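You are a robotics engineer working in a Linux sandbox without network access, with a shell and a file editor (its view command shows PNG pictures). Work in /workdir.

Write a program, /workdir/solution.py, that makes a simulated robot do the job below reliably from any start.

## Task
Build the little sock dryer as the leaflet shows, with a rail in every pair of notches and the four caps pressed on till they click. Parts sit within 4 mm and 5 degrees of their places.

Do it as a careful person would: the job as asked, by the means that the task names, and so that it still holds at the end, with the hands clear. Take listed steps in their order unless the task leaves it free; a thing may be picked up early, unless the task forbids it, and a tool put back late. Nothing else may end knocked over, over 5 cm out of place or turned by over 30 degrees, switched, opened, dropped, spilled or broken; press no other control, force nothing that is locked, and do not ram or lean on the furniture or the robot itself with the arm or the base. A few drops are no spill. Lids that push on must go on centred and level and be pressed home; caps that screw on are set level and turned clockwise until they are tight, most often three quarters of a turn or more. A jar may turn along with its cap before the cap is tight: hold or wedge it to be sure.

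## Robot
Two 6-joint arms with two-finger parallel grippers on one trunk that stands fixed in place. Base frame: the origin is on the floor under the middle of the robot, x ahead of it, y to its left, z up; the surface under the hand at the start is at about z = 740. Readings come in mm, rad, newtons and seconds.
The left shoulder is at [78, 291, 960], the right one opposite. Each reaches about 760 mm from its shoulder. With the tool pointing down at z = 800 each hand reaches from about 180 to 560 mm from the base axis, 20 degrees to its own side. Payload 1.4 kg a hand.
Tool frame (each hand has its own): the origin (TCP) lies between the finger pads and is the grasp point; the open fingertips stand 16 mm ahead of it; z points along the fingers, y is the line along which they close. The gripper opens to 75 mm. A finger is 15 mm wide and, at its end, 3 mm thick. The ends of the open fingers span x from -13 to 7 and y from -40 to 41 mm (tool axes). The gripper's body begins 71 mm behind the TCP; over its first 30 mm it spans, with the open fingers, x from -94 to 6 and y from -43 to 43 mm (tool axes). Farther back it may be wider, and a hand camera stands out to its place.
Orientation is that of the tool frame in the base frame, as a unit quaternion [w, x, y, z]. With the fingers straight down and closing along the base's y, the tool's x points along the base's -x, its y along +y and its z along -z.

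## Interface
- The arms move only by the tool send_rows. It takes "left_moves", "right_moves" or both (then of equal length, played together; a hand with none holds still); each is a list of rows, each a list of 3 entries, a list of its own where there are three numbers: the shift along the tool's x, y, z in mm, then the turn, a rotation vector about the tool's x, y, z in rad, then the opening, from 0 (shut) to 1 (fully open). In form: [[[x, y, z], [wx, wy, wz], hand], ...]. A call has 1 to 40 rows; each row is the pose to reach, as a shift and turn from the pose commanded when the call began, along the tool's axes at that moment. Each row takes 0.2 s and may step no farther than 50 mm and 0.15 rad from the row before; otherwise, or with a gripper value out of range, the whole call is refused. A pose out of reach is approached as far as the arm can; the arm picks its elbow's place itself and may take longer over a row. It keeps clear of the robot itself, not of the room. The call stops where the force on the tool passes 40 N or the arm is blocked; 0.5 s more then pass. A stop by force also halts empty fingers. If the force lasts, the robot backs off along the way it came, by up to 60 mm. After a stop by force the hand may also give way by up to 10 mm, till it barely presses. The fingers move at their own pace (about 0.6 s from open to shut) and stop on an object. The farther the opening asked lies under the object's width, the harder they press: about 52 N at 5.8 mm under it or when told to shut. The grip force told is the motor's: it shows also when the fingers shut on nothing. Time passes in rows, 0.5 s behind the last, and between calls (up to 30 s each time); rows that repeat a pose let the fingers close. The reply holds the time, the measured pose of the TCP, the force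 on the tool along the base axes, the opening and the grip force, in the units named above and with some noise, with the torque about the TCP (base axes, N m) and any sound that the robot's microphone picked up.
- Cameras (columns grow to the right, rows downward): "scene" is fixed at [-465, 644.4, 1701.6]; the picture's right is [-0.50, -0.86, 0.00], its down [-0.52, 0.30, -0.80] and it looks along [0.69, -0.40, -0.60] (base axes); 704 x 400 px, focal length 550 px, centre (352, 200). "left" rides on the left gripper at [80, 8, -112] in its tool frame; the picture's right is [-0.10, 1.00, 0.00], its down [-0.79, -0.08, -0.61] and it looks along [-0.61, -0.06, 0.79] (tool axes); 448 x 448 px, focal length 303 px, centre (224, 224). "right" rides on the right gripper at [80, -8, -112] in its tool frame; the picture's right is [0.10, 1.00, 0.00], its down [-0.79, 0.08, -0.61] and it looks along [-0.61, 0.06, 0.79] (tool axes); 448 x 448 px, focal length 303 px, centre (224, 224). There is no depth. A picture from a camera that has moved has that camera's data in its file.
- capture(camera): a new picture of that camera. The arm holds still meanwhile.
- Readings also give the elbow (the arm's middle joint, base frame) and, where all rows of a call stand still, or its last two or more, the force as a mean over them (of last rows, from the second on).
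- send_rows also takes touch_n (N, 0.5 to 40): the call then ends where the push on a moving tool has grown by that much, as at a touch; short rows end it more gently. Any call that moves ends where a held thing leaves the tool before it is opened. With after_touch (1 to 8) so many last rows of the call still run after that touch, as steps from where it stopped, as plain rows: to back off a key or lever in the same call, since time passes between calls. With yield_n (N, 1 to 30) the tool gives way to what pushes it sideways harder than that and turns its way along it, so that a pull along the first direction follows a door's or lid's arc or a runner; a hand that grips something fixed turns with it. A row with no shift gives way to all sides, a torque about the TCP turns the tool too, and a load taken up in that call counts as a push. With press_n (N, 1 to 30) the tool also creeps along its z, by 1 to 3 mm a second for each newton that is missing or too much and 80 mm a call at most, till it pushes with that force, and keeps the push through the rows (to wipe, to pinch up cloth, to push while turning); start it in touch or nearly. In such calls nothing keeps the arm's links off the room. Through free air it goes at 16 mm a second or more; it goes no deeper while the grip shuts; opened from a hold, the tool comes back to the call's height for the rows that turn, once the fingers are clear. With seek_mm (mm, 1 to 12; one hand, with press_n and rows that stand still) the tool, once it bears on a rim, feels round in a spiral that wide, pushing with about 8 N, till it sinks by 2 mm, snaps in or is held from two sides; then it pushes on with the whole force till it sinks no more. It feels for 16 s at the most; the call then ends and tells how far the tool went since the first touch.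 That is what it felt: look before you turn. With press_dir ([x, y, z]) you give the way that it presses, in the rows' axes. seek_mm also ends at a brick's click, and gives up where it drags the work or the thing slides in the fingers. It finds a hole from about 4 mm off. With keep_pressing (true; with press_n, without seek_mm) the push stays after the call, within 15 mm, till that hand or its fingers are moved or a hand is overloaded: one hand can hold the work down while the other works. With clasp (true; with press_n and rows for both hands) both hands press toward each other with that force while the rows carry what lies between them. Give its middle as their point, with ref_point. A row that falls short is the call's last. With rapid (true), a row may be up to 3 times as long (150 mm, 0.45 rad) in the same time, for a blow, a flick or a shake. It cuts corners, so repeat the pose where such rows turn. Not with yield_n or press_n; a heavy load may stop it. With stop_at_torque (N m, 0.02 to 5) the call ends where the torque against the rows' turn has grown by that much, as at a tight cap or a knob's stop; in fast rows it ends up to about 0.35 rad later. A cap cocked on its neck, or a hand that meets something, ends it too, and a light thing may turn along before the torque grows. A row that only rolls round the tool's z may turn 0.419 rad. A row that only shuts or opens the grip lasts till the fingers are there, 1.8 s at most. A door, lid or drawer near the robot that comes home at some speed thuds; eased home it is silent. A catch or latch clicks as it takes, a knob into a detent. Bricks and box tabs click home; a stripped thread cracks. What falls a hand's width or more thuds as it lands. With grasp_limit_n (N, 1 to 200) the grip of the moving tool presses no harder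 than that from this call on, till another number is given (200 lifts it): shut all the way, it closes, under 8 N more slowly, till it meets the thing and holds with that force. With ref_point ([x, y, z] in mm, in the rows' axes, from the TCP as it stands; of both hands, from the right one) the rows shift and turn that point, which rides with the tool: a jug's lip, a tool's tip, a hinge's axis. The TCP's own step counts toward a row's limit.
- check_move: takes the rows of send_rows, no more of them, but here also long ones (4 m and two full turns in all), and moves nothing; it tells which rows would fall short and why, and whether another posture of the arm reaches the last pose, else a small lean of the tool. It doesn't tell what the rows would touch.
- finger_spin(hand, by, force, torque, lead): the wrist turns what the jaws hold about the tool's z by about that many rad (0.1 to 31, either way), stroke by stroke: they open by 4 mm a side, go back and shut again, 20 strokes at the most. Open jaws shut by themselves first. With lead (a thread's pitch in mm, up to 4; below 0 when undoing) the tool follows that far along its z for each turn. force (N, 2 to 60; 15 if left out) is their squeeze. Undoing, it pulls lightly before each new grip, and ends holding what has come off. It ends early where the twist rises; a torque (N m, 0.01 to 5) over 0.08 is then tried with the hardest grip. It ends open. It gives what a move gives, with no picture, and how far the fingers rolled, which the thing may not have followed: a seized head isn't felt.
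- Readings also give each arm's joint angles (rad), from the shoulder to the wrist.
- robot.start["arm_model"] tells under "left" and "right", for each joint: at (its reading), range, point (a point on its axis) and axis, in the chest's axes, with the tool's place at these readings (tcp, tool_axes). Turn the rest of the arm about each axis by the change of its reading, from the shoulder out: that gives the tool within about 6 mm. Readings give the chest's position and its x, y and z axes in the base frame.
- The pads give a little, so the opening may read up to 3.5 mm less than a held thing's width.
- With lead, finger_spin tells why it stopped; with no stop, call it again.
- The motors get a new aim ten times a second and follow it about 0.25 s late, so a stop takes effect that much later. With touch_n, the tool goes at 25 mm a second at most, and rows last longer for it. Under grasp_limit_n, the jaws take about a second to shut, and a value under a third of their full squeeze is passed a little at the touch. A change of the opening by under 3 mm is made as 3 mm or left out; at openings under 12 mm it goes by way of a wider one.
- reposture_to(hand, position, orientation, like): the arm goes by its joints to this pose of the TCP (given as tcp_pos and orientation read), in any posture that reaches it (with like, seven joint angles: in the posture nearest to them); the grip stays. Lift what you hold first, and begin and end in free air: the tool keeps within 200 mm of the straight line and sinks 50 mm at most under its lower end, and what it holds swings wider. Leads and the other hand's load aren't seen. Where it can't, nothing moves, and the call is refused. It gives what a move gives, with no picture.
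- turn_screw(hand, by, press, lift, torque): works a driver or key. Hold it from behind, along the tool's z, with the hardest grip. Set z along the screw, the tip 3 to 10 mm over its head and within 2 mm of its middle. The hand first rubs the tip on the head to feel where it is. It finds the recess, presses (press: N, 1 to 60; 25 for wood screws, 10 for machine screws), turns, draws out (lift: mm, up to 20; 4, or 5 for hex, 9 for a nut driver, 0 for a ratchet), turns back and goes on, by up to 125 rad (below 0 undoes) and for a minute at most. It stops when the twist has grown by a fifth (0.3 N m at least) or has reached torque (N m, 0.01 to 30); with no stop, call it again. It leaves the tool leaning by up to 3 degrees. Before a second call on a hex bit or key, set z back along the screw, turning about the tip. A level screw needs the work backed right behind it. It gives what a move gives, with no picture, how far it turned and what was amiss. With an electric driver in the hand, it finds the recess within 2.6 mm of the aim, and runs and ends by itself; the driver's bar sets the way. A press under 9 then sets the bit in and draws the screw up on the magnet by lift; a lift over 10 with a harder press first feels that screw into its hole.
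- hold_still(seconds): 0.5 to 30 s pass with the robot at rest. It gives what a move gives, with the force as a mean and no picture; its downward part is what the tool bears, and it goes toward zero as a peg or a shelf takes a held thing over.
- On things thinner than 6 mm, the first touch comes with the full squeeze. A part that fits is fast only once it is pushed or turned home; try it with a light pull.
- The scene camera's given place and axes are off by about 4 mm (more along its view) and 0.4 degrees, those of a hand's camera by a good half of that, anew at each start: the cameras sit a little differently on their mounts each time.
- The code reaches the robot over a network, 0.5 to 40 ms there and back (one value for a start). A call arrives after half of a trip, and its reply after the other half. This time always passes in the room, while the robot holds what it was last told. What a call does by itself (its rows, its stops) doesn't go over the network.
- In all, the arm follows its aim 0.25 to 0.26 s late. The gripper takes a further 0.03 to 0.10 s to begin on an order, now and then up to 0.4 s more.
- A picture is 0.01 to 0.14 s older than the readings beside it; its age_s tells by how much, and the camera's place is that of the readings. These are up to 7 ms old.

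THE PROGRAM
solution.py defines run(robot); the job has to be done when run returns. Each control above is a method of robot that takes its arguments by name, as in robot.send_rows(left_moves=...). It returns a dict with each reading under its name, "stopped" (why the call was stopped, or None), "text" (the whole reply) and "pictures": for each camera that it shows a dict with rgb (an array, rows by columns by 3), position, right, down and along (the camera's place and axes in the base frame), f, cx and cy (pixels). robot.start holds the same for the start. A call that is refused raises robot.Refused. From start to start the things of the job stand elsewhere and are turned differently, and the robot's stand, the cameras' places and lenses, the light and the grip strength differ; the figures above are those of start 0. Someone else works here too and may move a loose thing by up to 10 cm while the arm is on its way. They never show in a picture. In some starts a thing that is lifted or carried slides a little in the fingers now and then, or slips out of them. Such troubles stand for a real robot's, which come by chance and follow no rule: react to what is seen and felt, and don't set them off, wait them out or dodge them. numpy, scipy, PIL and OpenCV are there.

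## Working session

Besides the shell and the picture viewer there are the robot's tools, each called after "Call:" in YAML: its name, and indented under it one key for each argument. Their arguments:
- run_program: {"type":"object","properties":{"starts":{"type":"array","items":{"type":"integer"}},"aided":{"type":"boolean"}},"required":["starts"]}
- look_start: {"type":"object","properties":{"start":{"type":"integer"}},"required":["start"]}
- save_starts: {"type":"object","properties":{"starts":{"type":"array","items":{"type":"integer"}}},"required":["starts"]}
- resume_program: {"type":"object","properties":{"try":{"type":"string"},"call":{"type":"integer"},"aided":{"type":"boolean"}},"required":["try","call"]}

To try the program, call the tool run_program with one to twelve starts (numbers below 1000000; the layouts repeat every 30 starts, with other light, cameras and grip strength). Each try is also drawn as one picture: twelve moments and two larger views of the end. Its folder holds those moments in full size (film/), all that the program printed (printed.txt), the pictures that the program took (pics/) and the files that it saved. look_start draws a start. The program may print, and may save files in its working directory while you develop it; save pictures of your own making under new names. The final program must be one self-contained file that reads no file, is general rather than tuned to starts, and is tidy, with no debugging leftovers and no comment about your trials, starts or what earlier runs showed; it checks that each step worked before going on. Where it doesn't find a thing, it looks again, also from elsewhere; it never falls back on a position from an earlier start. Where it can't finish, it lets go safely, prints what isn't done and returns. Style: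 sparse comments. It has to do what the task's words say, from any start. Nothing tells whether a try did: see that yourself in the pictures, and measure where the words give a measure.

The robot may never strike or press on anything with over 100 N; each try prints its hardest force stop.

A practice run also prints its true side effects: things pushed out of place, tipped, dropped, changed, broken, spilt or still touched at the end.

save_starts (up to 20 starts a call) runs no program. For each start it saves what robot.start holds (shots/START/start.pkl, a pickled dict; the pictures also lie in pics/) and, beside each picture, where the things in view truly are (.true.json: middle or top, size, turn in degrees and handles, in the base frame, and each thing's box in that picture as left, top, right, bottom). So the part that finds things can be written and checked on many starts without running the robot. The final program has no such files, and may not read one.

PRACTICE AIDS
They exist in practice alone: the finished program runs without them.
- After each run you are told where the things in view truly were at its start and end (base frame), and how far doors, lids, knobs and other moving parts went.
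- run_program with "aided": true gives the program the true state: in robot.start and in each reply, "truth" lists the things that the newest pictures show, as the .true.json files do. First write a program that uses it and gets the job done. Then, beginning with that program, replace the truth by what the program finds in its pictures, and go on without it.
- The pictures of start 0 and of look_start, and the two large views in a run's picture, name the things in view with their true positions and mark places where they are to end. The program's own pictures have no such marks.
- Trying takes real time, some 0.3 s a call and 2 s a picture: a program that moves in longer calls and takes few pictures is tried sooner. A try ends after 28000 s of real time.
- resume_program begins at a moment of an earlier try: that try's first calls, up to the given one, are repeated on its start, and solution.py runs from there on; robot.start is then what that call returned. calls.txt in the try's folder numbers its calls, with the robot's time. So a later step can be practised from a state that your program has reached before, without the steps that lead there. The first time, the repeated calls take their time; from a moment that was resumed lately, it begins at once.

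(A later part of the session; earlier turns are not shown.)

```bash
cd /workdir && ls && ls src && wc -l src/*
```

```text
dev
pics
runs
shots
solution.py
src
start0
v
a_kin.py
b_space.py
c_shapes.py
d_view.py
e_arm.py
f_world.py
g_plan.py
h_find.py
i_work.py
j_search.py
k_build.py
   146 src/a_kin.py
   222 src/b_space.py
   197 src/c_shapes.py
   221 src/d_view.py
   294 src/e_arm.py
   226 src/f_world.py
   340 src/g_plan.py
   133 src/h_find.py
   374 src/i_work.py
   221 src/j_search.py
   210 src/k_build.py
  2584 total
```

```bash
cd /workdir && cat src/g_plan.py
```

```text
# ---------------------------------------------------------------- grips, seats and plans

def degrees(first, last, step):
    return np.arange(first, last + step / 2, step) * DEG


def pinch(point, closing, pitches, depths):
    """Tool poses that close along the y of the frame closing and have a point so deep between the pads."""
    return np.array([shift(*point) @ closing @ rot(1, pitch) @ DOWN @ rot(2, flip) @ shift(2.5, 0, -depth)
                     for pitch in pitches for depth in depths for flip in (0, PI)])


class Grips:
    """The ways to hold one kind of part, and the turns (twins) that leave the part as it is."""

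    def __init__(self, kind, twins, families):
        rows = [(tool, width, width + room, cost + extra)
                for tools, width, rooms, cost in families for tool in tools for room, extra in zip(rooms, (0, 3))]
        tools, width, opening, cost = map(np.array, zip(*rows))
        space, first = Space("left", SHAPES[kind].blocks), len(ROBOT_BLOCKS)
        keep = np.flatnonzero(space.finger_distance(tools, width + 1, first) > -0.3)
        for back in (0, 8, 20, 40):
            poses = tools[keep] @ shift(z=-back)
            body = np.min([space.distance(c, poses, first) for c in space.clusters[2:5]], 0)
            keep = keep[(space.finger_distance(poses, opening[keep], first) > 0.7) & (body > 12)]
        standoff, left = np.zeros(len(tools)), keep
        for back in range(24, 73, 8):
            standoff[left] = back
            left = left[space.finger_distance(tools[left] @ shift(z=-back), width[left], first) < 13]
        keep = np.setdiff1d(keep, left)
        self.tools, self.width, self.opening, self.cost, self.standoff = (a[keep] for a in (tools, width, opening, cost, standoff))
        self.twins, self.space = twins, space

    def fitting(self, nudge):
        """The grips whose open fingers still go round the part when they are off by a nudge."""
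        apart = [self.space.finger_distance(self.tools @ nudge @ shift(z=-back), self.opening, len(ROBOT_BLOCKS)) for back in (0, 8, 20)]
        return np.min(apart, 0) > 0.7


def arm_grips(kind):
    level, across, along = np.eye(4), rot(0, PI / 2), rot(2, PI / 2)
    spots = {"wide": (57, 78, 98), "narrow": (54, 64)}[kind]
    teeth = {"wide": ((77.5, 26.2), (104.2, 9.6)), "narrow": ((69.2, 9.6),)}[kind]
    families = [(pinch((x, 0, z), level, degrees(-90, 90, 6), (8,)), 12, (18, 9), x / 40 + z / 10) for x in spots for z in (10, 17)]
    families += [(pinch((x, 0, 13), across, degrees(0, 350, 10), (5, 10)), 26, (16, 8), 1 + x / 40) for x in spots]
    families += [(pinch((x, 0, z), along, degrees(-104, 104, 6.5), (8, 12)), width, (4.6,), 12 + z / 10)
                 for x, width in teeth for z in (19, 22, 25)]
    # from behind a lying arm, a finger just clears the floor of the notch
    families += [(pinch((x, 0, NOTCH_FLOOR + (11 + 5.9 * np.sin(lean)) / np.cos(lean)), along, (PI / 2 + lean, -PI / 2 - lean), (7, 9, 11)),
                  width, (4.6,), 12 + 12 * lean) for x, width in teeth for lean in degrees(14, 38, 4)]
    return Grips(kind, rot(2, np.array([0, PI])), families)


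def all_grips():
    level, rolls = np.eye(4), degrees(0, 345, 15)
    upright = [(pinch((0, 0, z), level, degrees(0, 170, 10), (depth,)), 16 if z < 115 else 13 if z < 215 else 10, (24,), cost + depth / 6)
               for z, cost in ((90, 1), (135, 0), (165, 0), (198, 0), (232, 1), (242, 2)) for depth in (2, 11)]
    rail = [(pinch((x, 0, 0), level, degrees(-48, 48, 12), (depth,))[::2], 8, (16,), x / 25 + depth / 6)
            for x in (0, 40, 80) for depth in (6, 12)]
    cap = [(pinch((0, 0, z), level, degrees(0, 180, 10), (depth,)), 2 * CAP_RADIUS, (16, 7), cost)
           for z, depth, cost in ((11, 7, 0), (11, 10, 0.5), (13, 10, 1.5), (8, 10, 1.5), (10, 12.5, 2.5), (15, 12.5, 8), (4, 12.5, 8))]
    cap.append((pinch((0, 0, CAP_HEIGHT / 2), rot(0, PI / 2), (0,), (9, 12)), CAP_HEIGHT, (14, 7), 8))
    base = [(pinch((x, 0, 9.1), level, degrees(-45, 45, 15), (10,)), 12, (20,), abs(x) / 20) for x in (-60, 0, 60)]
    base += [(pinch((x, y, 33), rot(2, turn), degrees(-45, 45, 15), (10,)), 25.7, (16,), 6)
             for x in (-FOOT_X, FOOT_X) for y in (-SOCKET_Y, SOCKET_Y) for turn in degrees(0, 160, 20)]
    return {"upright": Grips("upright", rot(2, rolls), upright), "cap": Grips("cap", rot(2, rolls), cap),
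            "rail": Grips("rail", np.concatenate([rot(0, rolls), rot(0, rolls) @ rot(2, PI)]), rail),
            "base": Grips("base", level[None], base), "wide": arm_grips("wide"), "narrow": arm_grips("narrow")}


GRIPS = all_grips()
LYING = rot(1, PI / 2)
RESTS = {"base": [np.eye(4)], "rail": [shift(z=6.3)], "upright": [shift(-125, 0, 8) @ rot(1, PI / 2 + 0.004)],
         "cap": [np.eye(4), shift(-9.5, 0, CAP_RADIUS) @ LYING, shift(z=CAP_HEIGHT) @ rot(1, PI)]}
RESTS["wide"] = RESTS["narrow"] = [np.eye(4), shift(0, 13, 11.4) @ rot(0, PI / 2), shift(z=ARM_HEIGHT) @ rot(0, PI)]
# how a part may be let go, and how it then comes to rest
RELEASES = {kind: [(rest, rest) for rest in rests] for kind, rests in RESTS.items()}
RELEASES["cap"] += [(shift(z=height) @ rot(1, pitch * DEG) @ shift(z=-9.5), RESTS["cap"][int(pitch > 45)])
                    for pitch, height in ((15, 11.3), (65, 11.6), (115, 11.6))]


class Seat:
    """Where a part belongs: its key points meet points of the parts in one or two other seats, coming down their z.
    Gates are the heights over the seat at which it has to be lined up to get on."""

    def __init__(self, kind, supports, keys, gates, force, above=None):
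        self.kind, self.supports, self.keys = kind, supports, np.array(keys, float)
        self.gates, self.force, self.above = gates, force, above or gates[0] + 26
        self.part, self.leeway = None, 2.4 if kind == "rail" else 4.0

    @property
    def holders(self):
        return [(seat.part, point) for seat, point in self.supports]

    def points(self, height):
        return np.array([apply(holder.pose, np.add(point, (0, 0, height))) for holder, point in self.holders])

    def pose(self, height=0.0):
        points, pose = self.points(height), self.holders[0][0].pose.copy()
        if len(points) == 2:
            x = unit(points[1] - points[0])
            y = unit(np.cross(pose[:3, 2] + self.holders[1][0].pose[:3, 2], x))
            pose[:3, :3] = np.c_[x, y, np.cross(x, y)]
        pose[:3, 3] = points.mean(0) - pose[:3, :3] @ self.keys.mean(0)
        return pose

    def offsets(self, part):
        return apply(inv(self.pose()) @ part.pose, self.keys) - self.keys

    def height(self, part):
        return self.offsets(part)[:, 2].mean()

    def top(self, part):
        return self.offsets(part)[:, 2].max()

    def entered(self, part):
        """Whether a part is past the first gate."""
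        upright = self.kind == "rail" or part.pose[2, 2] > 0.97
        return upright and (norm(self.offsets(part)[:, :2]) < 5.5).all() and -7 < self.top(part) < self.gates[0] - 3

    def holds(self, part):
        if self.kind == "cap":
            return part.clicked or (part.presses >= 5 and self.entered(part) and self.top(part) < 0.8)
        return self.entered(part) and self.top(part) < 5 and abs(self.offsets(part)[:, 0].mean()) < self.leeway


class Spot:
    """A place on the table or the board where a part can be put down."""
    above, force, holders = 35.0, 0.0, ()

    def __init__(self, kind, pose, rest):
        self.kind, self.final, self.rest = kind, pose, rest

    def pose(self, height=0.0):
        return shift(z=height) @ self.final

    def height(self, part):
        return part.middle[2] - apply(self.final, part.shape.middle)[2]


def rate(space, kind, pose, carried, force=0.0, some=None, nudge=np.eye(4)):
    """Cost of each twin and grip to take or leave a part at a pose and hold it at the poses carried; inf where it fails."""
    grips = GRIPS[kind]
    shape = len(grips.twins), len(grips.tools)
    t, g = np.nonzero(np.ones(shape, bool) if some is None else np.broadcast_to(some, shape))
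    tools, cost = grips.twins[t] @ grips.tools[g] @ nudge, np.zeros(len(t))
    stages = [(pose, back, grips.opening) for back in (0, 1, 0.4)] + [(at, 0, grips.width) for at in carried[::-1]]
    for solid in (False, True):
        for k, (at, back, gap) in enumerate(stages):
            if not len(t):
                break
            q = ik(space.hand, at @ tools @ shift(z=-back * grips.standoff[g]), 0.06)
            good = reachable(q)
            if solid:
                fingers, rest, _ = space.clearances(q, gap[g]).T
                good = (fingers > 0.5) & (rest > 5)
                limit = np.minimum(q - LOWEST, HIGHEST - q).min(1)
                cost = cost + (0.5 * np.maximum(4 - fingers, 0) + 0.25 * np.maximum(18 - rest, 0) + 6 * np.maximum(0.25 - limit, 0)
                               + 3 * np.maximum(-0.65 - q[:, 2], 0) + 0.4 * q[:, 4] ** 2) * 3 / len(stages)
                if k == 0:
                    cost += force / 25 * (jacobian(space.hand, q)[:, 2] ** 2 / STIFFNESS).sum(1)
            t, g, tools, cost = t[good], g[good], tools[good], cost[good]
    out = np.full(shape, np.inf)
    out[t, g] = cost
    return out


def lift_of(part):
    return 52.0 if part.kind == "upright" and part.pose[2, 2] > 0.9 else 30.0


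class Move:
    """One pick and place by one hand."""

    def __init__(self, hand, part, seat, taking, leaving):
        grips = GRIPS[part.kind]
        costs = taking.min(0) + leaving.min(0) + grips.cost + part.shunned
        self.hand, self.part, self.seat, self.index = hand, part, seat, costs.argmin()
        self.cost = costs[self.index]
        self.from_twin, self.to_twin = (grips.twins[c[:, self.index].argmin()] for c in (taking, leaving))
        self.grip, self.width = grips.tools[self.index], grips.width[self.index]
        self.opening, self.standoff = grips.opening[self.index], grips.standoff[self.index]
        self.origin, self.nudge = part.pose, np.eye(4)

    def shun(self):
        """Makes this grip and those like it less welcome."""
        grips = GRIPS[self.part.kind]
        apart = norm(untwist(inv(self.grip) @ grips.tools) * (1, 1, 1, 50, 50, 50))
        self.part.shunned = self.part.shunned + 0.5 + 2 * (grips.width == self.width) + 4 * np.exp(-(apart / 20) ** 2)


def cheapest(moves):
    return min((m for m in moves if m and m.cost < np.inf), key=lambda m: m.cost, default=None)


class Planner:
    def __init__(self, world):
        self.world = world

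    def spaces(self, part):
        blocks = self.world.blocks([part])
        return {hand: Space(hand, blocks + arm_blocks(other, PARKED[other], 75.0), horizon=18.0) for hand, other in OTHER.items()}

    @staticmethod
    def takings(part, spaces, nudge=np.eye(4)):
        some, lifted = GRIPS[part.kind].fitting(nudge), shift(z=lift_of(part)) @ part.pose
        costs = {hand: rate(spaces[hand], part.kind, part.pose, [lifted], 0, some, nudge) for hand in HANDS}
        return {hand: cost for hand, cost in costs.items() if np.isfinite(cost).any()}

    @staticmethod
    def leaving(space, seat, taking=None):
        some = None if taking is None else np.isfinite(taking).any(0)
        heights = np.linspace(0, seat.above, int(seat.above / 45) + 2)[1:]
        return rate(space, seat.kind, seat.pose(), [seat.pose(h) for h in heights], seat.force, some)

    def direct(self, parts, seat):
        moves = []
        for part in parts:
            spaces = self.spaces(part)
            for hand, taking in self.takings(part, spaces).items():
                moves.append(Move(hand, part, seat, taking, self.leaving(spaces[hand], seat, taking)))
        return cheapest(moves)

    def regrip(self, part, seat):
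        """The move that takes hold of a part that has entered its seat but is not home."""
        moves = []
        for hand, space in self.spaces(part).items():
            costs = rate(space, part.kind, part.pose, [shift(z=12) @ part.pose, seat.pose()], 2 * seat.force)
            moves.append(Move(hand, part, seat, costs, costs))
        return cheapest(moves)

    def spots(self, part, count, releases, room=14.0):
        """Free places, at random, for a part."""
        world, shape = self.world, part.shape
        places = shift(*RNG.uniform((200, -450), (620, 500), (count, 2)).T, TABLE) @ rot(2, RNG.uniform(-PI, PI, count))
        pairs = places[:, None] @ RNG.choice(releases, count)
        pairs = pairs[world.on_table(apply(pairs[:, 0], shape.balls[:, :3]), 18).all(1)]
        on_board = apply(inv(world.board.pose) @ pairs[:, 0], shape.balls[:, :3])
        raised = (np.abs(on_board[..., :2] - (0, 95)) < (145, 110)).all((1, 2))
        pairs = shift(z=BOARD_TOP * raised)[:, None] @ pairs
        others = world.blocks([part, world.board], table=False) + moved(world.board.pose, world.board.shape.blocks[1:])
        plate = moved(world.board.pose, world.board.shape.blocks[:1])
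        apart = [Space("left", blocks, horizon=room + 1).distance(Cluster(6, shape.balls), pairs[:, 0]) > room for blocks in (others, plate)]
        return [Spot(part.kind, *pair) for pair in pairs[apart[0] & (apart[1] | raised)]]

    def relay(self, part, seat, tries, surcharge, nudge=np.eye(4)):
        """The first of two moves that bring a part to its seat by way of the table."""
        spaces, moves = self.spaces(part), []
        takings = self.takings(part, spaces, nudge)
        if not takings:
            return None
        leavings = {hand: self.leaving(spaces[hand], seat) for hand in HANDS}
        for spot in self.spots(part, 30 * tries, RELEASES[part.kind])[:tries]:
            first = cheapest(Move(hand, part, spot, t, self.leaving(spaces[hand], spot, t)) for hand, t in takings.items())
            if first:
                resting = Spot(part.kind, spot.rest, spot.rest)
                then = cheapest(Move(hand, part, seat, self.leaving(spaces[hand], resting, t), t) for hand, t in leavings.items())
                first.cost += surcharge + (then.cost if then else 200 + 20 * (1 - spot.rest[2, 2]))
                first.nudge = nudge
                moves.append(first)
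        return cheapest(moves)

    def way_out(self, move):
        """A move that puts down the part of a move that failed, with the grip as it is."""
        part, grips = move.part, GRIPS[move.part.kind]
        space, only = self.spaces(part)[move.hand], np.arange(len(grips.tools)) == move.index
        held, standing = np.where(only, 0, np.inf)[None], [(np.eye(4), np.eye(4))] * (part.kind == "upright")
        for releases, room in ((RELEASES[part.kind], 14), (RELEASES[part.kind] + standing, 7)):
            spots = self.spots(part, 6000, releases, room)[:200] + [Spot(part.kind, move.origin, move.origin)] * (part.kind == "rail")
            if out := cheapest(Move(move.hand, part, spot, held, self.leaving(space, spot, held)) for spot in spots):
                out.seat.final = out.seat.final @ out.to_twin @ inv(move.to_twin)
                out.to_twin = move.to_twin
                return out
        return None

    def plan(self, parts, seat, relays):
        """The next move toward filling a seat, for which so many parts have been put down on the way already."""
        if seat.entered(parts[0]):
            return self.regrip(parts[0], seat)
        best, surcharge = self.direct(parts, seat), 9 + 12 * relays
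        parts = sorted(parts, key=lambda p: p.shunned.sum())
        for tries, some, enough in ((80, parts[:2], 7), (120, parts[:2], 25), (200, parts, 200)):
            if best is None or best.cost > surcharge + enough:
                best = cheapest([best] + [self.relay(part, seat, tries, surcharge) for part in some])
        for scale in np.linspace(0.3, 1, 80):  # where no proper grip has room, a skewed one pulls the part into line
            if best is None:
                skew = twist(scale * RNG.uniform(-1, 1, 6) * (7, 5, 0, 28 * DEG, 0, 28 * DEG))
                best = cheapest(self.relay(part, seat, 80, surcharge, shift(z=10 - 2 * scale) @ skew @ shift(z=-10)) for part in parts)
        return best

    def building_site(self):
        """The move that slides the base to where both hands work best, or None if it stands well enough."""
        world, base = self.world, self.world.base
        builder, helper = (min(HANDS, key=lambda hand: norm(ROOT[hand] - p.middle)) for p in (world.board, world.tray))

        balls, strays = Cluster(6, base.shape.balls), [p for p in world.of_kind("wide", "narrow", "cap") if p.known and p.parent is None]
        crowd = Space("left", [b for p in strays for b in moved(p.pose, p.shape.blocks)], horizon=45.0)

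        def awkwardness(pose):
            feet = apply(pose, [(-FOOT_X, 0, 0), (FOOT_X, 0, 0)])[:, :2] - ROOT[builder][:2]
            askew = np.abs(unit(feet) @ pose[:2, 0])
            return norm(np.r_[(np.maximum(norm(feet) + 130 * askew ** 2 - 450, 0) + np.maximum(380 - norm(feet), 0)) / 60,
                              max(norm(pose[:2, 3] - ROOT[helper][:2]) - 440, 0) / 40,
                              (45 - crowd.distance(balls, pose[None], len(ROBOT_BLOCKS))) / 18]) ** 2

        spaces, now = self.spaces(base), awkwardness(base.pose)
        around = Space("left", world.blocks([base], table=False), horizon=12.0)
        least, moves = around.distance(balls, base.pose[None])[0] - 0.5, []
        for spot in sorted(self.spots(base, 20000, RELEASES["base"]), key=lambda s: awkwardness(s.final)):
            if len(moves) >= 20 or awkwardness(spot.final) > 0.87 * now - 1:
                break
            way = between(base.pose, spot.final, 12)
            if abs(untwist(inv(way[0]) @ way[-1])[5]) < 100 * DEG and around.distance(balls, way).min() > least:
                for hand, space in spaces.items():
                    taking = rate(space, "base", base.pose, way[3::3])
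                    move = Move(hand, base, spot, taking, rate(space, "base", spot.final, [], 0, np.isfinite(taking)))
                    move.cost = 0.1 * move.cost + awkwardness(spot.final)
                    moves += [move] * int(move.cost < np.inf)
        return cheapest(moves)


def leaflet(base):
    """The seats, step by step."""
    def arms(kind):
        keys = [(-SOCKET_Y, 0, 0), (SOCKET_Y, 0, 0)]
        gates = [z - SHOULDER[kind] for z in (UPRIGHT_LENGTH, SHOULDER["narrow"]) if z > SHOULDER[kind]]
        return [Seat(kind, [(s, (0, 0, SHOULDER[kind])) for s in pair], keys, gates, 3) for pair in (sockets[:2], sockets[2:])]

    def rails(pair):
        tops = UPRIGHT_LENGTH - SHOULDER[pair[0].kind]
        return [Seat("rail", [(s, (x, 0, NOTCH_FLOOR + 4)) for s in pair], [(-FOOT_X, 0, 0), (FOOT_X, 0, 0)],
                     [ARM_HEIGHT - NOTCH_FLOOR], 3, tops + 20 if x == 0 else None) for x in NOTCHES[pair[0].kind]]

    footing = Seat("base", [], [(0, 0, 0)], [0], 0)
    footing.part = base
    sockets = [Seat("upright", [(footing, (x, y, SOCKET_FLOOR))], [(0, 0, 0)], [SOCKET_TOP - SOCKET_FLOOR], 8)
               for x in (-FOOT_X, FOOT_X) for y in (-SOCKET_Y, SOCKET_Y)]
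    wide, narrow = arms("wide"), arms("narrow")
    caps = [Seat("cap", [(s, (0, 0, UPRIGHT_LENGTH - CAP_DEPTH))], [(0, 0, 0)], [CAP_DEPTH], 28) for s in sockets]
    return [sockets, wide, rails(wide), narrow, caps, rails(narrow)]
```

```bash
cd /workdir && cat src/i_work.py
```

```text
# ---------------------------------------------------------------- skills

ELBOW_ROOM = 18.0  # the robot refuses to bring its arms close to each other


def pad_spread(local, along, across, pitch, cant):
    """Doubt about a held part: it may slide and pitch between the pads, but hardly move across them."""
    about = adjoint(inv(local))
    return about @ spread_about((0, 0, 6), (along, across, along), (cant, pitch, cant)) @ about.T


def slip_spread(part):
    return pad_spread(part.local, 5, 0.3, 6, 0.5)


def flat_spread(part, shifts, turn, rise=0.05, tilt=0.01):
    """Doubt about a part that may have slid on the table."""
    about = adjoint(inv(part.pose) @ shift_by(part.middle))
    return about @ spread_about((0, 0, 0), (shifts, shifts, rise), (tilt, tilt, turn)) @ about.T


def misfit_slopes(part, seat):
    """Slopes of how far a part's key points lie from its holders' axes."""
    def point_slopes(thing, point):
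        pose, slopes = thing.locate()
        return np.diag([1, 1, 0.6]) @ pose[:3, :3] @ np.c_[np.eye(3), np.cross(point, np.eye(3))] @ slopes
    rise = (0, 0, seat.height(part))
    rows = [point_slopes(part, key) - point_slopes(holder, np.add(point, rise)) for key, (holder, point) in zip(seat.keys, seat.holders)]
    return np.vstack(rows) / np.sqrt(len(rows))


def first_reachable(hand, tools):
    postures = ik(hand, tools, 0.02)
    return postures[np.argmax(reachable(postures))]


def doubt(slopes, cov):
    return np.sqrt(np.trace(slopes @ cov @ slopes.T))


class Hands:
    """Moving about, looking, picking and placing."""

    def __init__(self, world):
        self.world, self.arms, self.estimate = world, world.arms, world.estimate

    def free_arms(self):
        return [arm for arm in self.arms.values() if arm.load is None]

    def space(self, arm, also=(), gap=None):
        load = arm.load
        balls = load and Cluster(6, np.c_[apply(load.local, load.shape.balls[:, :3]), load.shape.balls[:, 3]])
        blocks = self.world.blocks([load]) + padded(arm.partner.blocks + list(also), ELBOW_ROOM)
        return Space(arm.hand, blocks, arm.gap if gap is None else gap, balls)

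    def make_way(self, arm, posture):
        """Parks the other arm if it stands near the way to a posture."""
        room = Space(arm.hand, arm.partner.blocks, 75.0, self.space(arm).load, 90.0)
        if room.clearance(np.linspace(arm.posture, posture, 12)).min() < 80:
            try:
                self.park(arm.partner)
            except Trouble:
                self.park(arm)
                self.park(arm.partner)

    def travel(self, arm, posture, make_way=True, opening=None):
        if not reachable(posture):
            raise Trouble(f"the {arm.hand} arm cannot reach its goal")
        if opening is not None and self.space(arm).clearances(arm.posture, opening)[0, 0] > 12:
            arm.set_opening(opening)
        if make_way and not self.parked(arm.partner):
            self.make_way(arm, posture)
        space = self.space(arm)
        path = space.path(arm.posture, posture)
        if path is None:
            raise Trouble(f"no free way for the {arm.hand} arm")
        dbg("travel", arm.hand, len(path), "clear %.0f" % space.clearance(space.paced(path)).min())
        arm.follow(arm.motors([path[0], *space.paced(path)])[1:], hold=2)
        if opening is not None:
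            arm.set_opening(opening)

    def parked(self, arm):
        return np.abs(arm.q - PARKED[arm.hand]).max() < 0.2

    def park(self, arm):
        if not self.parked(arm):
            self.travel(arm, PARKED[arm.hand], False)

    def viewpoints(self, arm, target, near, far, also=(), count=5000):
        """Free postures in which the camera has a point well in view."""
        rise = np.arcsin(RNG.uniform(0.05, 1, count))
        aim = rot(2, RNG.uniform(-PI, PI, count)) @ rot(1, PI / 2 + rise) @ rot(2, RNG.uniform(-PI, PI, count))
        cameras = shift_by(target) @ aim @ shift(z=-RNG.uniform(near, far, count)) @ rot(0, -12 * DEG)
        q = ik(arm.hand, cameras @ inv(arm.mount), 0.12)
        q = q[reachable(q)]
        return q[self.space(arm, also=also, gap=75.0).clearance(q) > 28] if len(q) else q

    def worth(self, arm, posture, slopes, parts):
        """The doubt that would be left after a picture from a posture."""
        world, guess = self.world, copy.deepcopy(self.estimate)
        q = posture - arm.bias(arm.q)
        camera = arm.locate_camera(q)
        lens = Lens(camera[0], arm.f, arm.centre, world.screens(arm, q), world.bare_table())
        guess.fade(arm.leftover, 0, 0.003 ** 2 * np.eye(6))
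        evidence = []
        for part, outline in zip(parts, lens.outlines([(p.pose, p.shape) for p in parts], world.scene(), 70)):
            if outline.length > 30:
                pose, part_slopes = relative(camera, part.locate())
                evidence.append((part_slopes, *outline.information(pose, np.where(outline.silhouette & ~outline.pale, 0.5, 0.15))))
        if evidence:
            guess.absorb(*stacked(evidence)[:2])
        return doubt(slopes, guess.cov)

    def seek(self, view, part, spread):
        """Seeks, within a spread, a part that a picture did not show where it should be."""
        part.loosen(spread)
        self.world.observe(view.arm, view, [p for p in self.world.parts if p is not part])

    def seek_from(self, view, part, local):
        """Seeks a held part round another place in the hand; if it is not there either, the former one stands."""
        former = part.local, self.estimate.cov[part.slot, part.slot].copy()
        part.put(part.parent, local, 0)
        self.seek(view, part, slip_spread(part))
        if not part.found:
            part.put(part.parent, *former)

    def watch(self, arm, part, seat, also=(), stay=True):
        """Brings an arm to where it sees best how a part lies to its seat."""
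        slopes, parts = misfit_slopes(part, seat), [part] + [holder for holder, _ in seat.holders]
        target = seat.points(seat.height(part)).mean(0)
        size = 130 + 1.1 * np.ptp(seat.keys[:, 0])
        postures = list(self.viewpoints(arm, target, size, size + 170, also)[:16])
        if len(postures) < 4:
            postures += list(self.viewpoints(arm, target, size, size + 350, also, 25000)[:16])
        if stay and self.space(arm, also=also).clearance(arm.posture)[0] > 20:
            postures.append(arm.posture)
        costs = [self.worth(arm, q, slopes, parts) + Space.stride(arm.posture, q) / 12000 for q in postures]
        for k in np.argsort(costs)[:3]:
            with suppress(Trouble):
                if np.abs(postures[k] - arm.posture).max() > 0.01:
                    self.travel(arm, postures[k], False, 75.0)
                dbg("watch expects %.2f of" % costs[k], len(costs))
                return

    def doubt(self, part, seat):
        return doubt(misfit_slopes(part, seat), self.estimate.cov)

    def measure(self, arm, part, seat, also, wanted=0.5):
        """Looks until it is known well enough how a held part lies to its seat."""
        base, held, seat_found, part_found, sought = self.world.base, part.local, False, False, False
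        for look in range(6):
            if look:
                self.watch(arm.partner, part, seat, also, look == 1)
            view = self.world.observe(arm.partner if look else arm)
            part_found = part.found or (part_found and not part.missed)
            if part.missed and not sought and (look or part.kind != "upright"):
                sought = True
                self.seek(view, part, slip_spread(part))
            elif sought and look % 2 == 0 and not part_found:
                self.seek_from(view, part, held)
            seat_found |= any(p.found and p.seen > 100 for p, _ in seat.holders)
            dbg("doubt %.2f" % self.doubt(part, seat), "misfit", seat.misfit(part))
            if base.missed and base.seen > 300 and not seat_found:
                raise Moved(base)
            if look and seat_found and part_found and self.doubt(part, seat) < wanted * (1 + 0.6 * look):
                return
        if self.doubt(part, seat) > 2.5:
            raise Trouble(f"the {part.kind} cannot be seen over its place")

    def examine(self, part, seat, placer):
        """Finds how a part that nobody holds lies in or near its seat; False if it is not seen there."""
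        arms, base, misses, found = [placer.partner, placer], self.world.base, 0, False
        rise = 0.5 if part.kind == "upright" else 4  # an upright that has entered its socket drops to the floor
        part.put(base, inv(base.pose) @ seat.pose(), spread_about((0, 0, 0), (2.5, 2.5, rise), (1.5, 1.8, 1)))
        for look in range(6):
            arm = arms[look % 2]
            if look > 1:
                self.watch(arm, part, seat, stay=False)
            self.world.observe(arm)
            misses, found = misses + part.missed, found or part.found
            dbg("examine %.2f" % self.doubt(part, seat), seat.misfit(part), seat.offsets(part)[:, 2])
            if misses == 3 + found:
                break
            if look and found and self.doubt(part, seat) < 0.8 + 0.15 * look:
                return True
        return False

    # -- taking

    def take(self, move):
        arm, part = self.arms[move.hand], move.part

        def tool(back=0.0):
            return part.pose @ move.from_twin @ move.grip @ move.nudge @ shift(z=-back)

        self.travel(arm, first_reachable(arm.hand, tool(move.standoff + np.array([12, 6, 0]))), opening=move.opening)
        self.world.observe(arm)
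        if part.missed:
            part.sure, holder = False, part if part is self.world.base else part.parent
            if holder is not None and holder.missed:
                raise Moved(holder)
            raise Trouble(f"the {part.kind} is not where it was")
        within = np.clip((move.opening - move.width) / 4.5, 1.0, 2.3)
        weights, self.world.at_hand = np.diag([1, 1, 0.7, 30, 30, 30]), part
        arm.glide(tool(move.standoff - 6))
        arm.settle(tool(move.standoff - 6), weights, within, 4)
        arm.glide(tool(), 5.0)
        arm.settle(tool(), weights, within, 3)
        dbg("take at", pose_error(arm.pose, tool()) * [1, 1, 1, 57, 57, 57])
        slip = untwist(inv(arm.pose) @ tool() @ inv(move.nudge)) * (1, 0, 1, 0, 1, 0)
        arm.set_opening(0.0)
        dbg("gap", arm.gap, move.width)
        if not -4.5 < arm.gap - move.width < 1:
            part.sure = False
            arm.set_opening(move.opening)
            arm.glide(arm.pose @ shift(z=-move.standoff))
            raise Trouble(f"the {part.kind} was not gripped")
        local = twist(slip) @ inv(move.to_twin @ move.grip)
        part.put(arm, local, pad_spread(local, 1.3, 0.5, 1.3, 0.6))
        arm.load, arm.load_width = part, arm.gap

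    def lift(self, arm, height):
        arm.glide(shift(z=height) @ arm.pose, 6.0)

    # -- leaving

    def holding(self, move, height):
        """The tool pose that holds the part at a height over its seat."""
        return move.seat.pose(height) @ inv(move.part.local)

    def push(self, move, height, force, pace=4.0):
        """Aims the part at a height over its seat and bears down on it; False if the arm gave up."""
        arm, seat = self.arms[move.hand], move.seat
        give = arm.give(seat.points(height).mean(0), -force * seat.pose()[:3, 2])
        try:
            arm.glide(self.holding(move, height), pace, give)
        except Trouble:
            return False
        dbg("push to %.1f F %.0f" % (height, force), seat.misfit(move.part), "f", arm.force)
        return True

    def lower(self, move, height, stride):
        """Guides the part down to a height over its seat, pushing a little where it sticks."""
        part, seat, force = move.part, move.seat, 0.0
        limit = 8 if part.kind == "upright" else 3  # a harder push would turn a part that has caught on an edge in the fingers
        for _ in range(30):
            now = seat.height(part)
            if seat.top(part) < height + 1.5 or part.clicked:
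                return True
            if not self.push(move, max(now - (stride if force == 0 else 5), height - 1), force):
                break
            if now - seat.height(part) > 1.5:
                force = max(force - 1, 0) * (now - seat.height(part) < 6)
            elif force >= limit:
                break
            else:
                force = min(1.5 * force + 2, limit)
        return False

    def swept(self, move):
        """The room that the arm takes up while it seats a part and draws back."""
        heights = np.linspace(0, move.seat.gates[0] + 12, 3)
        tools = [self.holding(move, h) for h in heights] + [self.holding(move, 0) @ shift(z=-move.standoff - 20)]
        return [b for q in ik(move.hand, np.array(tools)) if reachable(q) for b in arm_blocks(move.hand, q, move.opening)]

    def bring(self, move):
        arm, part, seat = self.arms[move.hand], move.part, move.seat
        self.travel(arm, ik(arm.hand, self.holding(move, seat.above)))
        if seat.height(part) > seat.gates[0] + 22:
            arm.glide(self.holding(move, seat.gates[0] + 16))
        part.loosen(pad_spread(part.local, 0.7, 0.1, 0.7, 0.1))

    def pass_gate(self, move, gate, attempts):
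        """Lines the part up over a gate and takes it through; if that fails, it ends a little above the gate.
        A part that has begun to slide on is not drawn back, for it might take its posts along."""
        arm, part, seat = self.arms[move.hand], move.part, move.seat
        depth = 20 if part.kind == "upright" else 7.5
        for attempt in range(attempts):
            if not gate + 3 < seat.height(part) < gate + 24:
                arm.glide(self.holding(move, gate + 9), 6.0)
            self.measure(arm, part, seat, self.swept(move))
            hover = shift(*RNG.normal(size=2) * 0.4 * max(attempt - 1, 0)) @ self.holding(move, gate + 5)
            arm.glide(hover, 4.0)
            left = arm.settle(hover, lever_weights(hover, apply(part.pose, seat.keys), 0.3, 35), 0.8, 8)
            dbg("settle %.2f" % left, seat.misfit(part))
            if left < 4:
                self.lower(move, gate - depth, 12)
            if part.clicked or (seat.top(part) < gate - depth + 2 and norm(seat.offsets(part)[:, :2]).max() < 10):
                return
            dbg("STUCK", gate)
            arm.glide(shift(z=gate + 13 - seat.height(part)) @ arm.pose)
            self.jostled(move, 1.5 + attempt)
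        raise Trouble(f"the {part.kind} does not go in")

    def insert(self, move):
        """Brings a part as far home as it goes, and lets go of it; one that jams on its posts then slides down by itself."""
        part, seat = move.part, move.seat
        if seat.top(part) > seat.gates[0] - 3:
            self.pass_gate(move, seat.gates[0], 4)
        with suppress(Trouble):
            for gate in seat.gates[1:]:
                if seat.top(part) > gate - 3:
                    self.pass_gate(move, gate, 2)
            if part.kind == "rail":
                self.centre(move)
            if part.kind == "cap":
                self.press(move)
            else:
                self.lower(move, -0.5, 16)
        self.jostled(move)
        self.release(move)

    def centre(self, move):
        """Evens out a rail's overhang just above the floor of its notches."""
        arm, part, seat = self.arms[move.hand], move.part, move.seat
        if self.doubt(part, seat) > 1.1:
            self.measure(arm, part, seat, self.swept(move))
        hover = self.holding(move, 3.5)
        left = arm.settle(hover, lever_weights(hover, apply(part.pose, seat.keys), 0.25, 10), 0.7, 3)
        dbg("centre %.2f" % left, seat.misfit(part))

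    def press(self, move):
        """Presses ever harder till the cap clicks. The soft wrist gives so much that the robot may call the arm blocked."""
        stops = 0
        for force in (8, 11, 14, 17, 20, 24, 28):
            if not move.part.clicked and stops < 3:
                stops += not self.push(move, min(move.seat.height(move.part), 2) - 1, force)
        move.part.presses += 1

    def put_down(self, move):
        arm, part = self.arms[move.hand], move.part
        self.travel(arm, ik(arm.hand, self.holding(move, move.seat.above)))
        view = self.world.observe(arm)
        if part.missed and part.kind != "upright":
            self.seek(view, part, slip_spread(part))
        arm.glide(self.holding(move, 9))
        arm.settle(self.holding(move, 6), np.diag([0.4, 0.4, 1, 30, 30, 30]), 2.0, 3)
        for _ in range(3):
            if move.seat.height(part) > 0.5:
                arm.glide(self.holding(move, -2), 3.0)
        dbg("put down", move.seat.height(part))
        self.release(move)
        part.sure = False

    def jostled(self, move, slip=1.0):
        base = self.world.base
        base.loosen(flat_spread(base, 1.0, 0.4))
        move.part.loosen(pad_spread(move.part.local, slip, 0.15, slip, 0.3))
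        for holder, _ in move.seat.holders:
            if holder.kind == "upright":
                holder.loosen(spread_about((0, 0, 15), 0.1, 0.3))

    def release(self, move):
        arm, part = self.arms[move.hand], move.part
        arm.load = None
        arm.follow([arm.q], np.zeros(6))
        arm.set_opening(move.opening)
        part.attach(self.world.base if move.seat.holders else None)
        part.loosen(spread_about(part.shape.middle, 1.0, 0.8))
        arm.glide(arm.pose @ shift(z=-move.standoff - 8), 6.0)

    def slide(self, move):
        arm, base = self.arms[move.hand], move.part
        self.take(move)
        try:
            way = ik(arm.hand, shift(z=1) @ between(base.pose, move.seat.final, 40) @ inv(base.local))
            if reachable(way).all():
                arm.follow(arm.motors(way)[1:])
        finally:
            dbg("slid", untwist(inv(move.seat.final) @ base.pose) * [1, 1, 1, 57, 57, 57])
            flat = shift(*base.pose[:2, 3], TABLE) @ rot(2, heading(base.pose))
            self.release(move)
            base.put(None, flat, 0)
            base.loosen(flat_spread(base, 5, 2.5))
```

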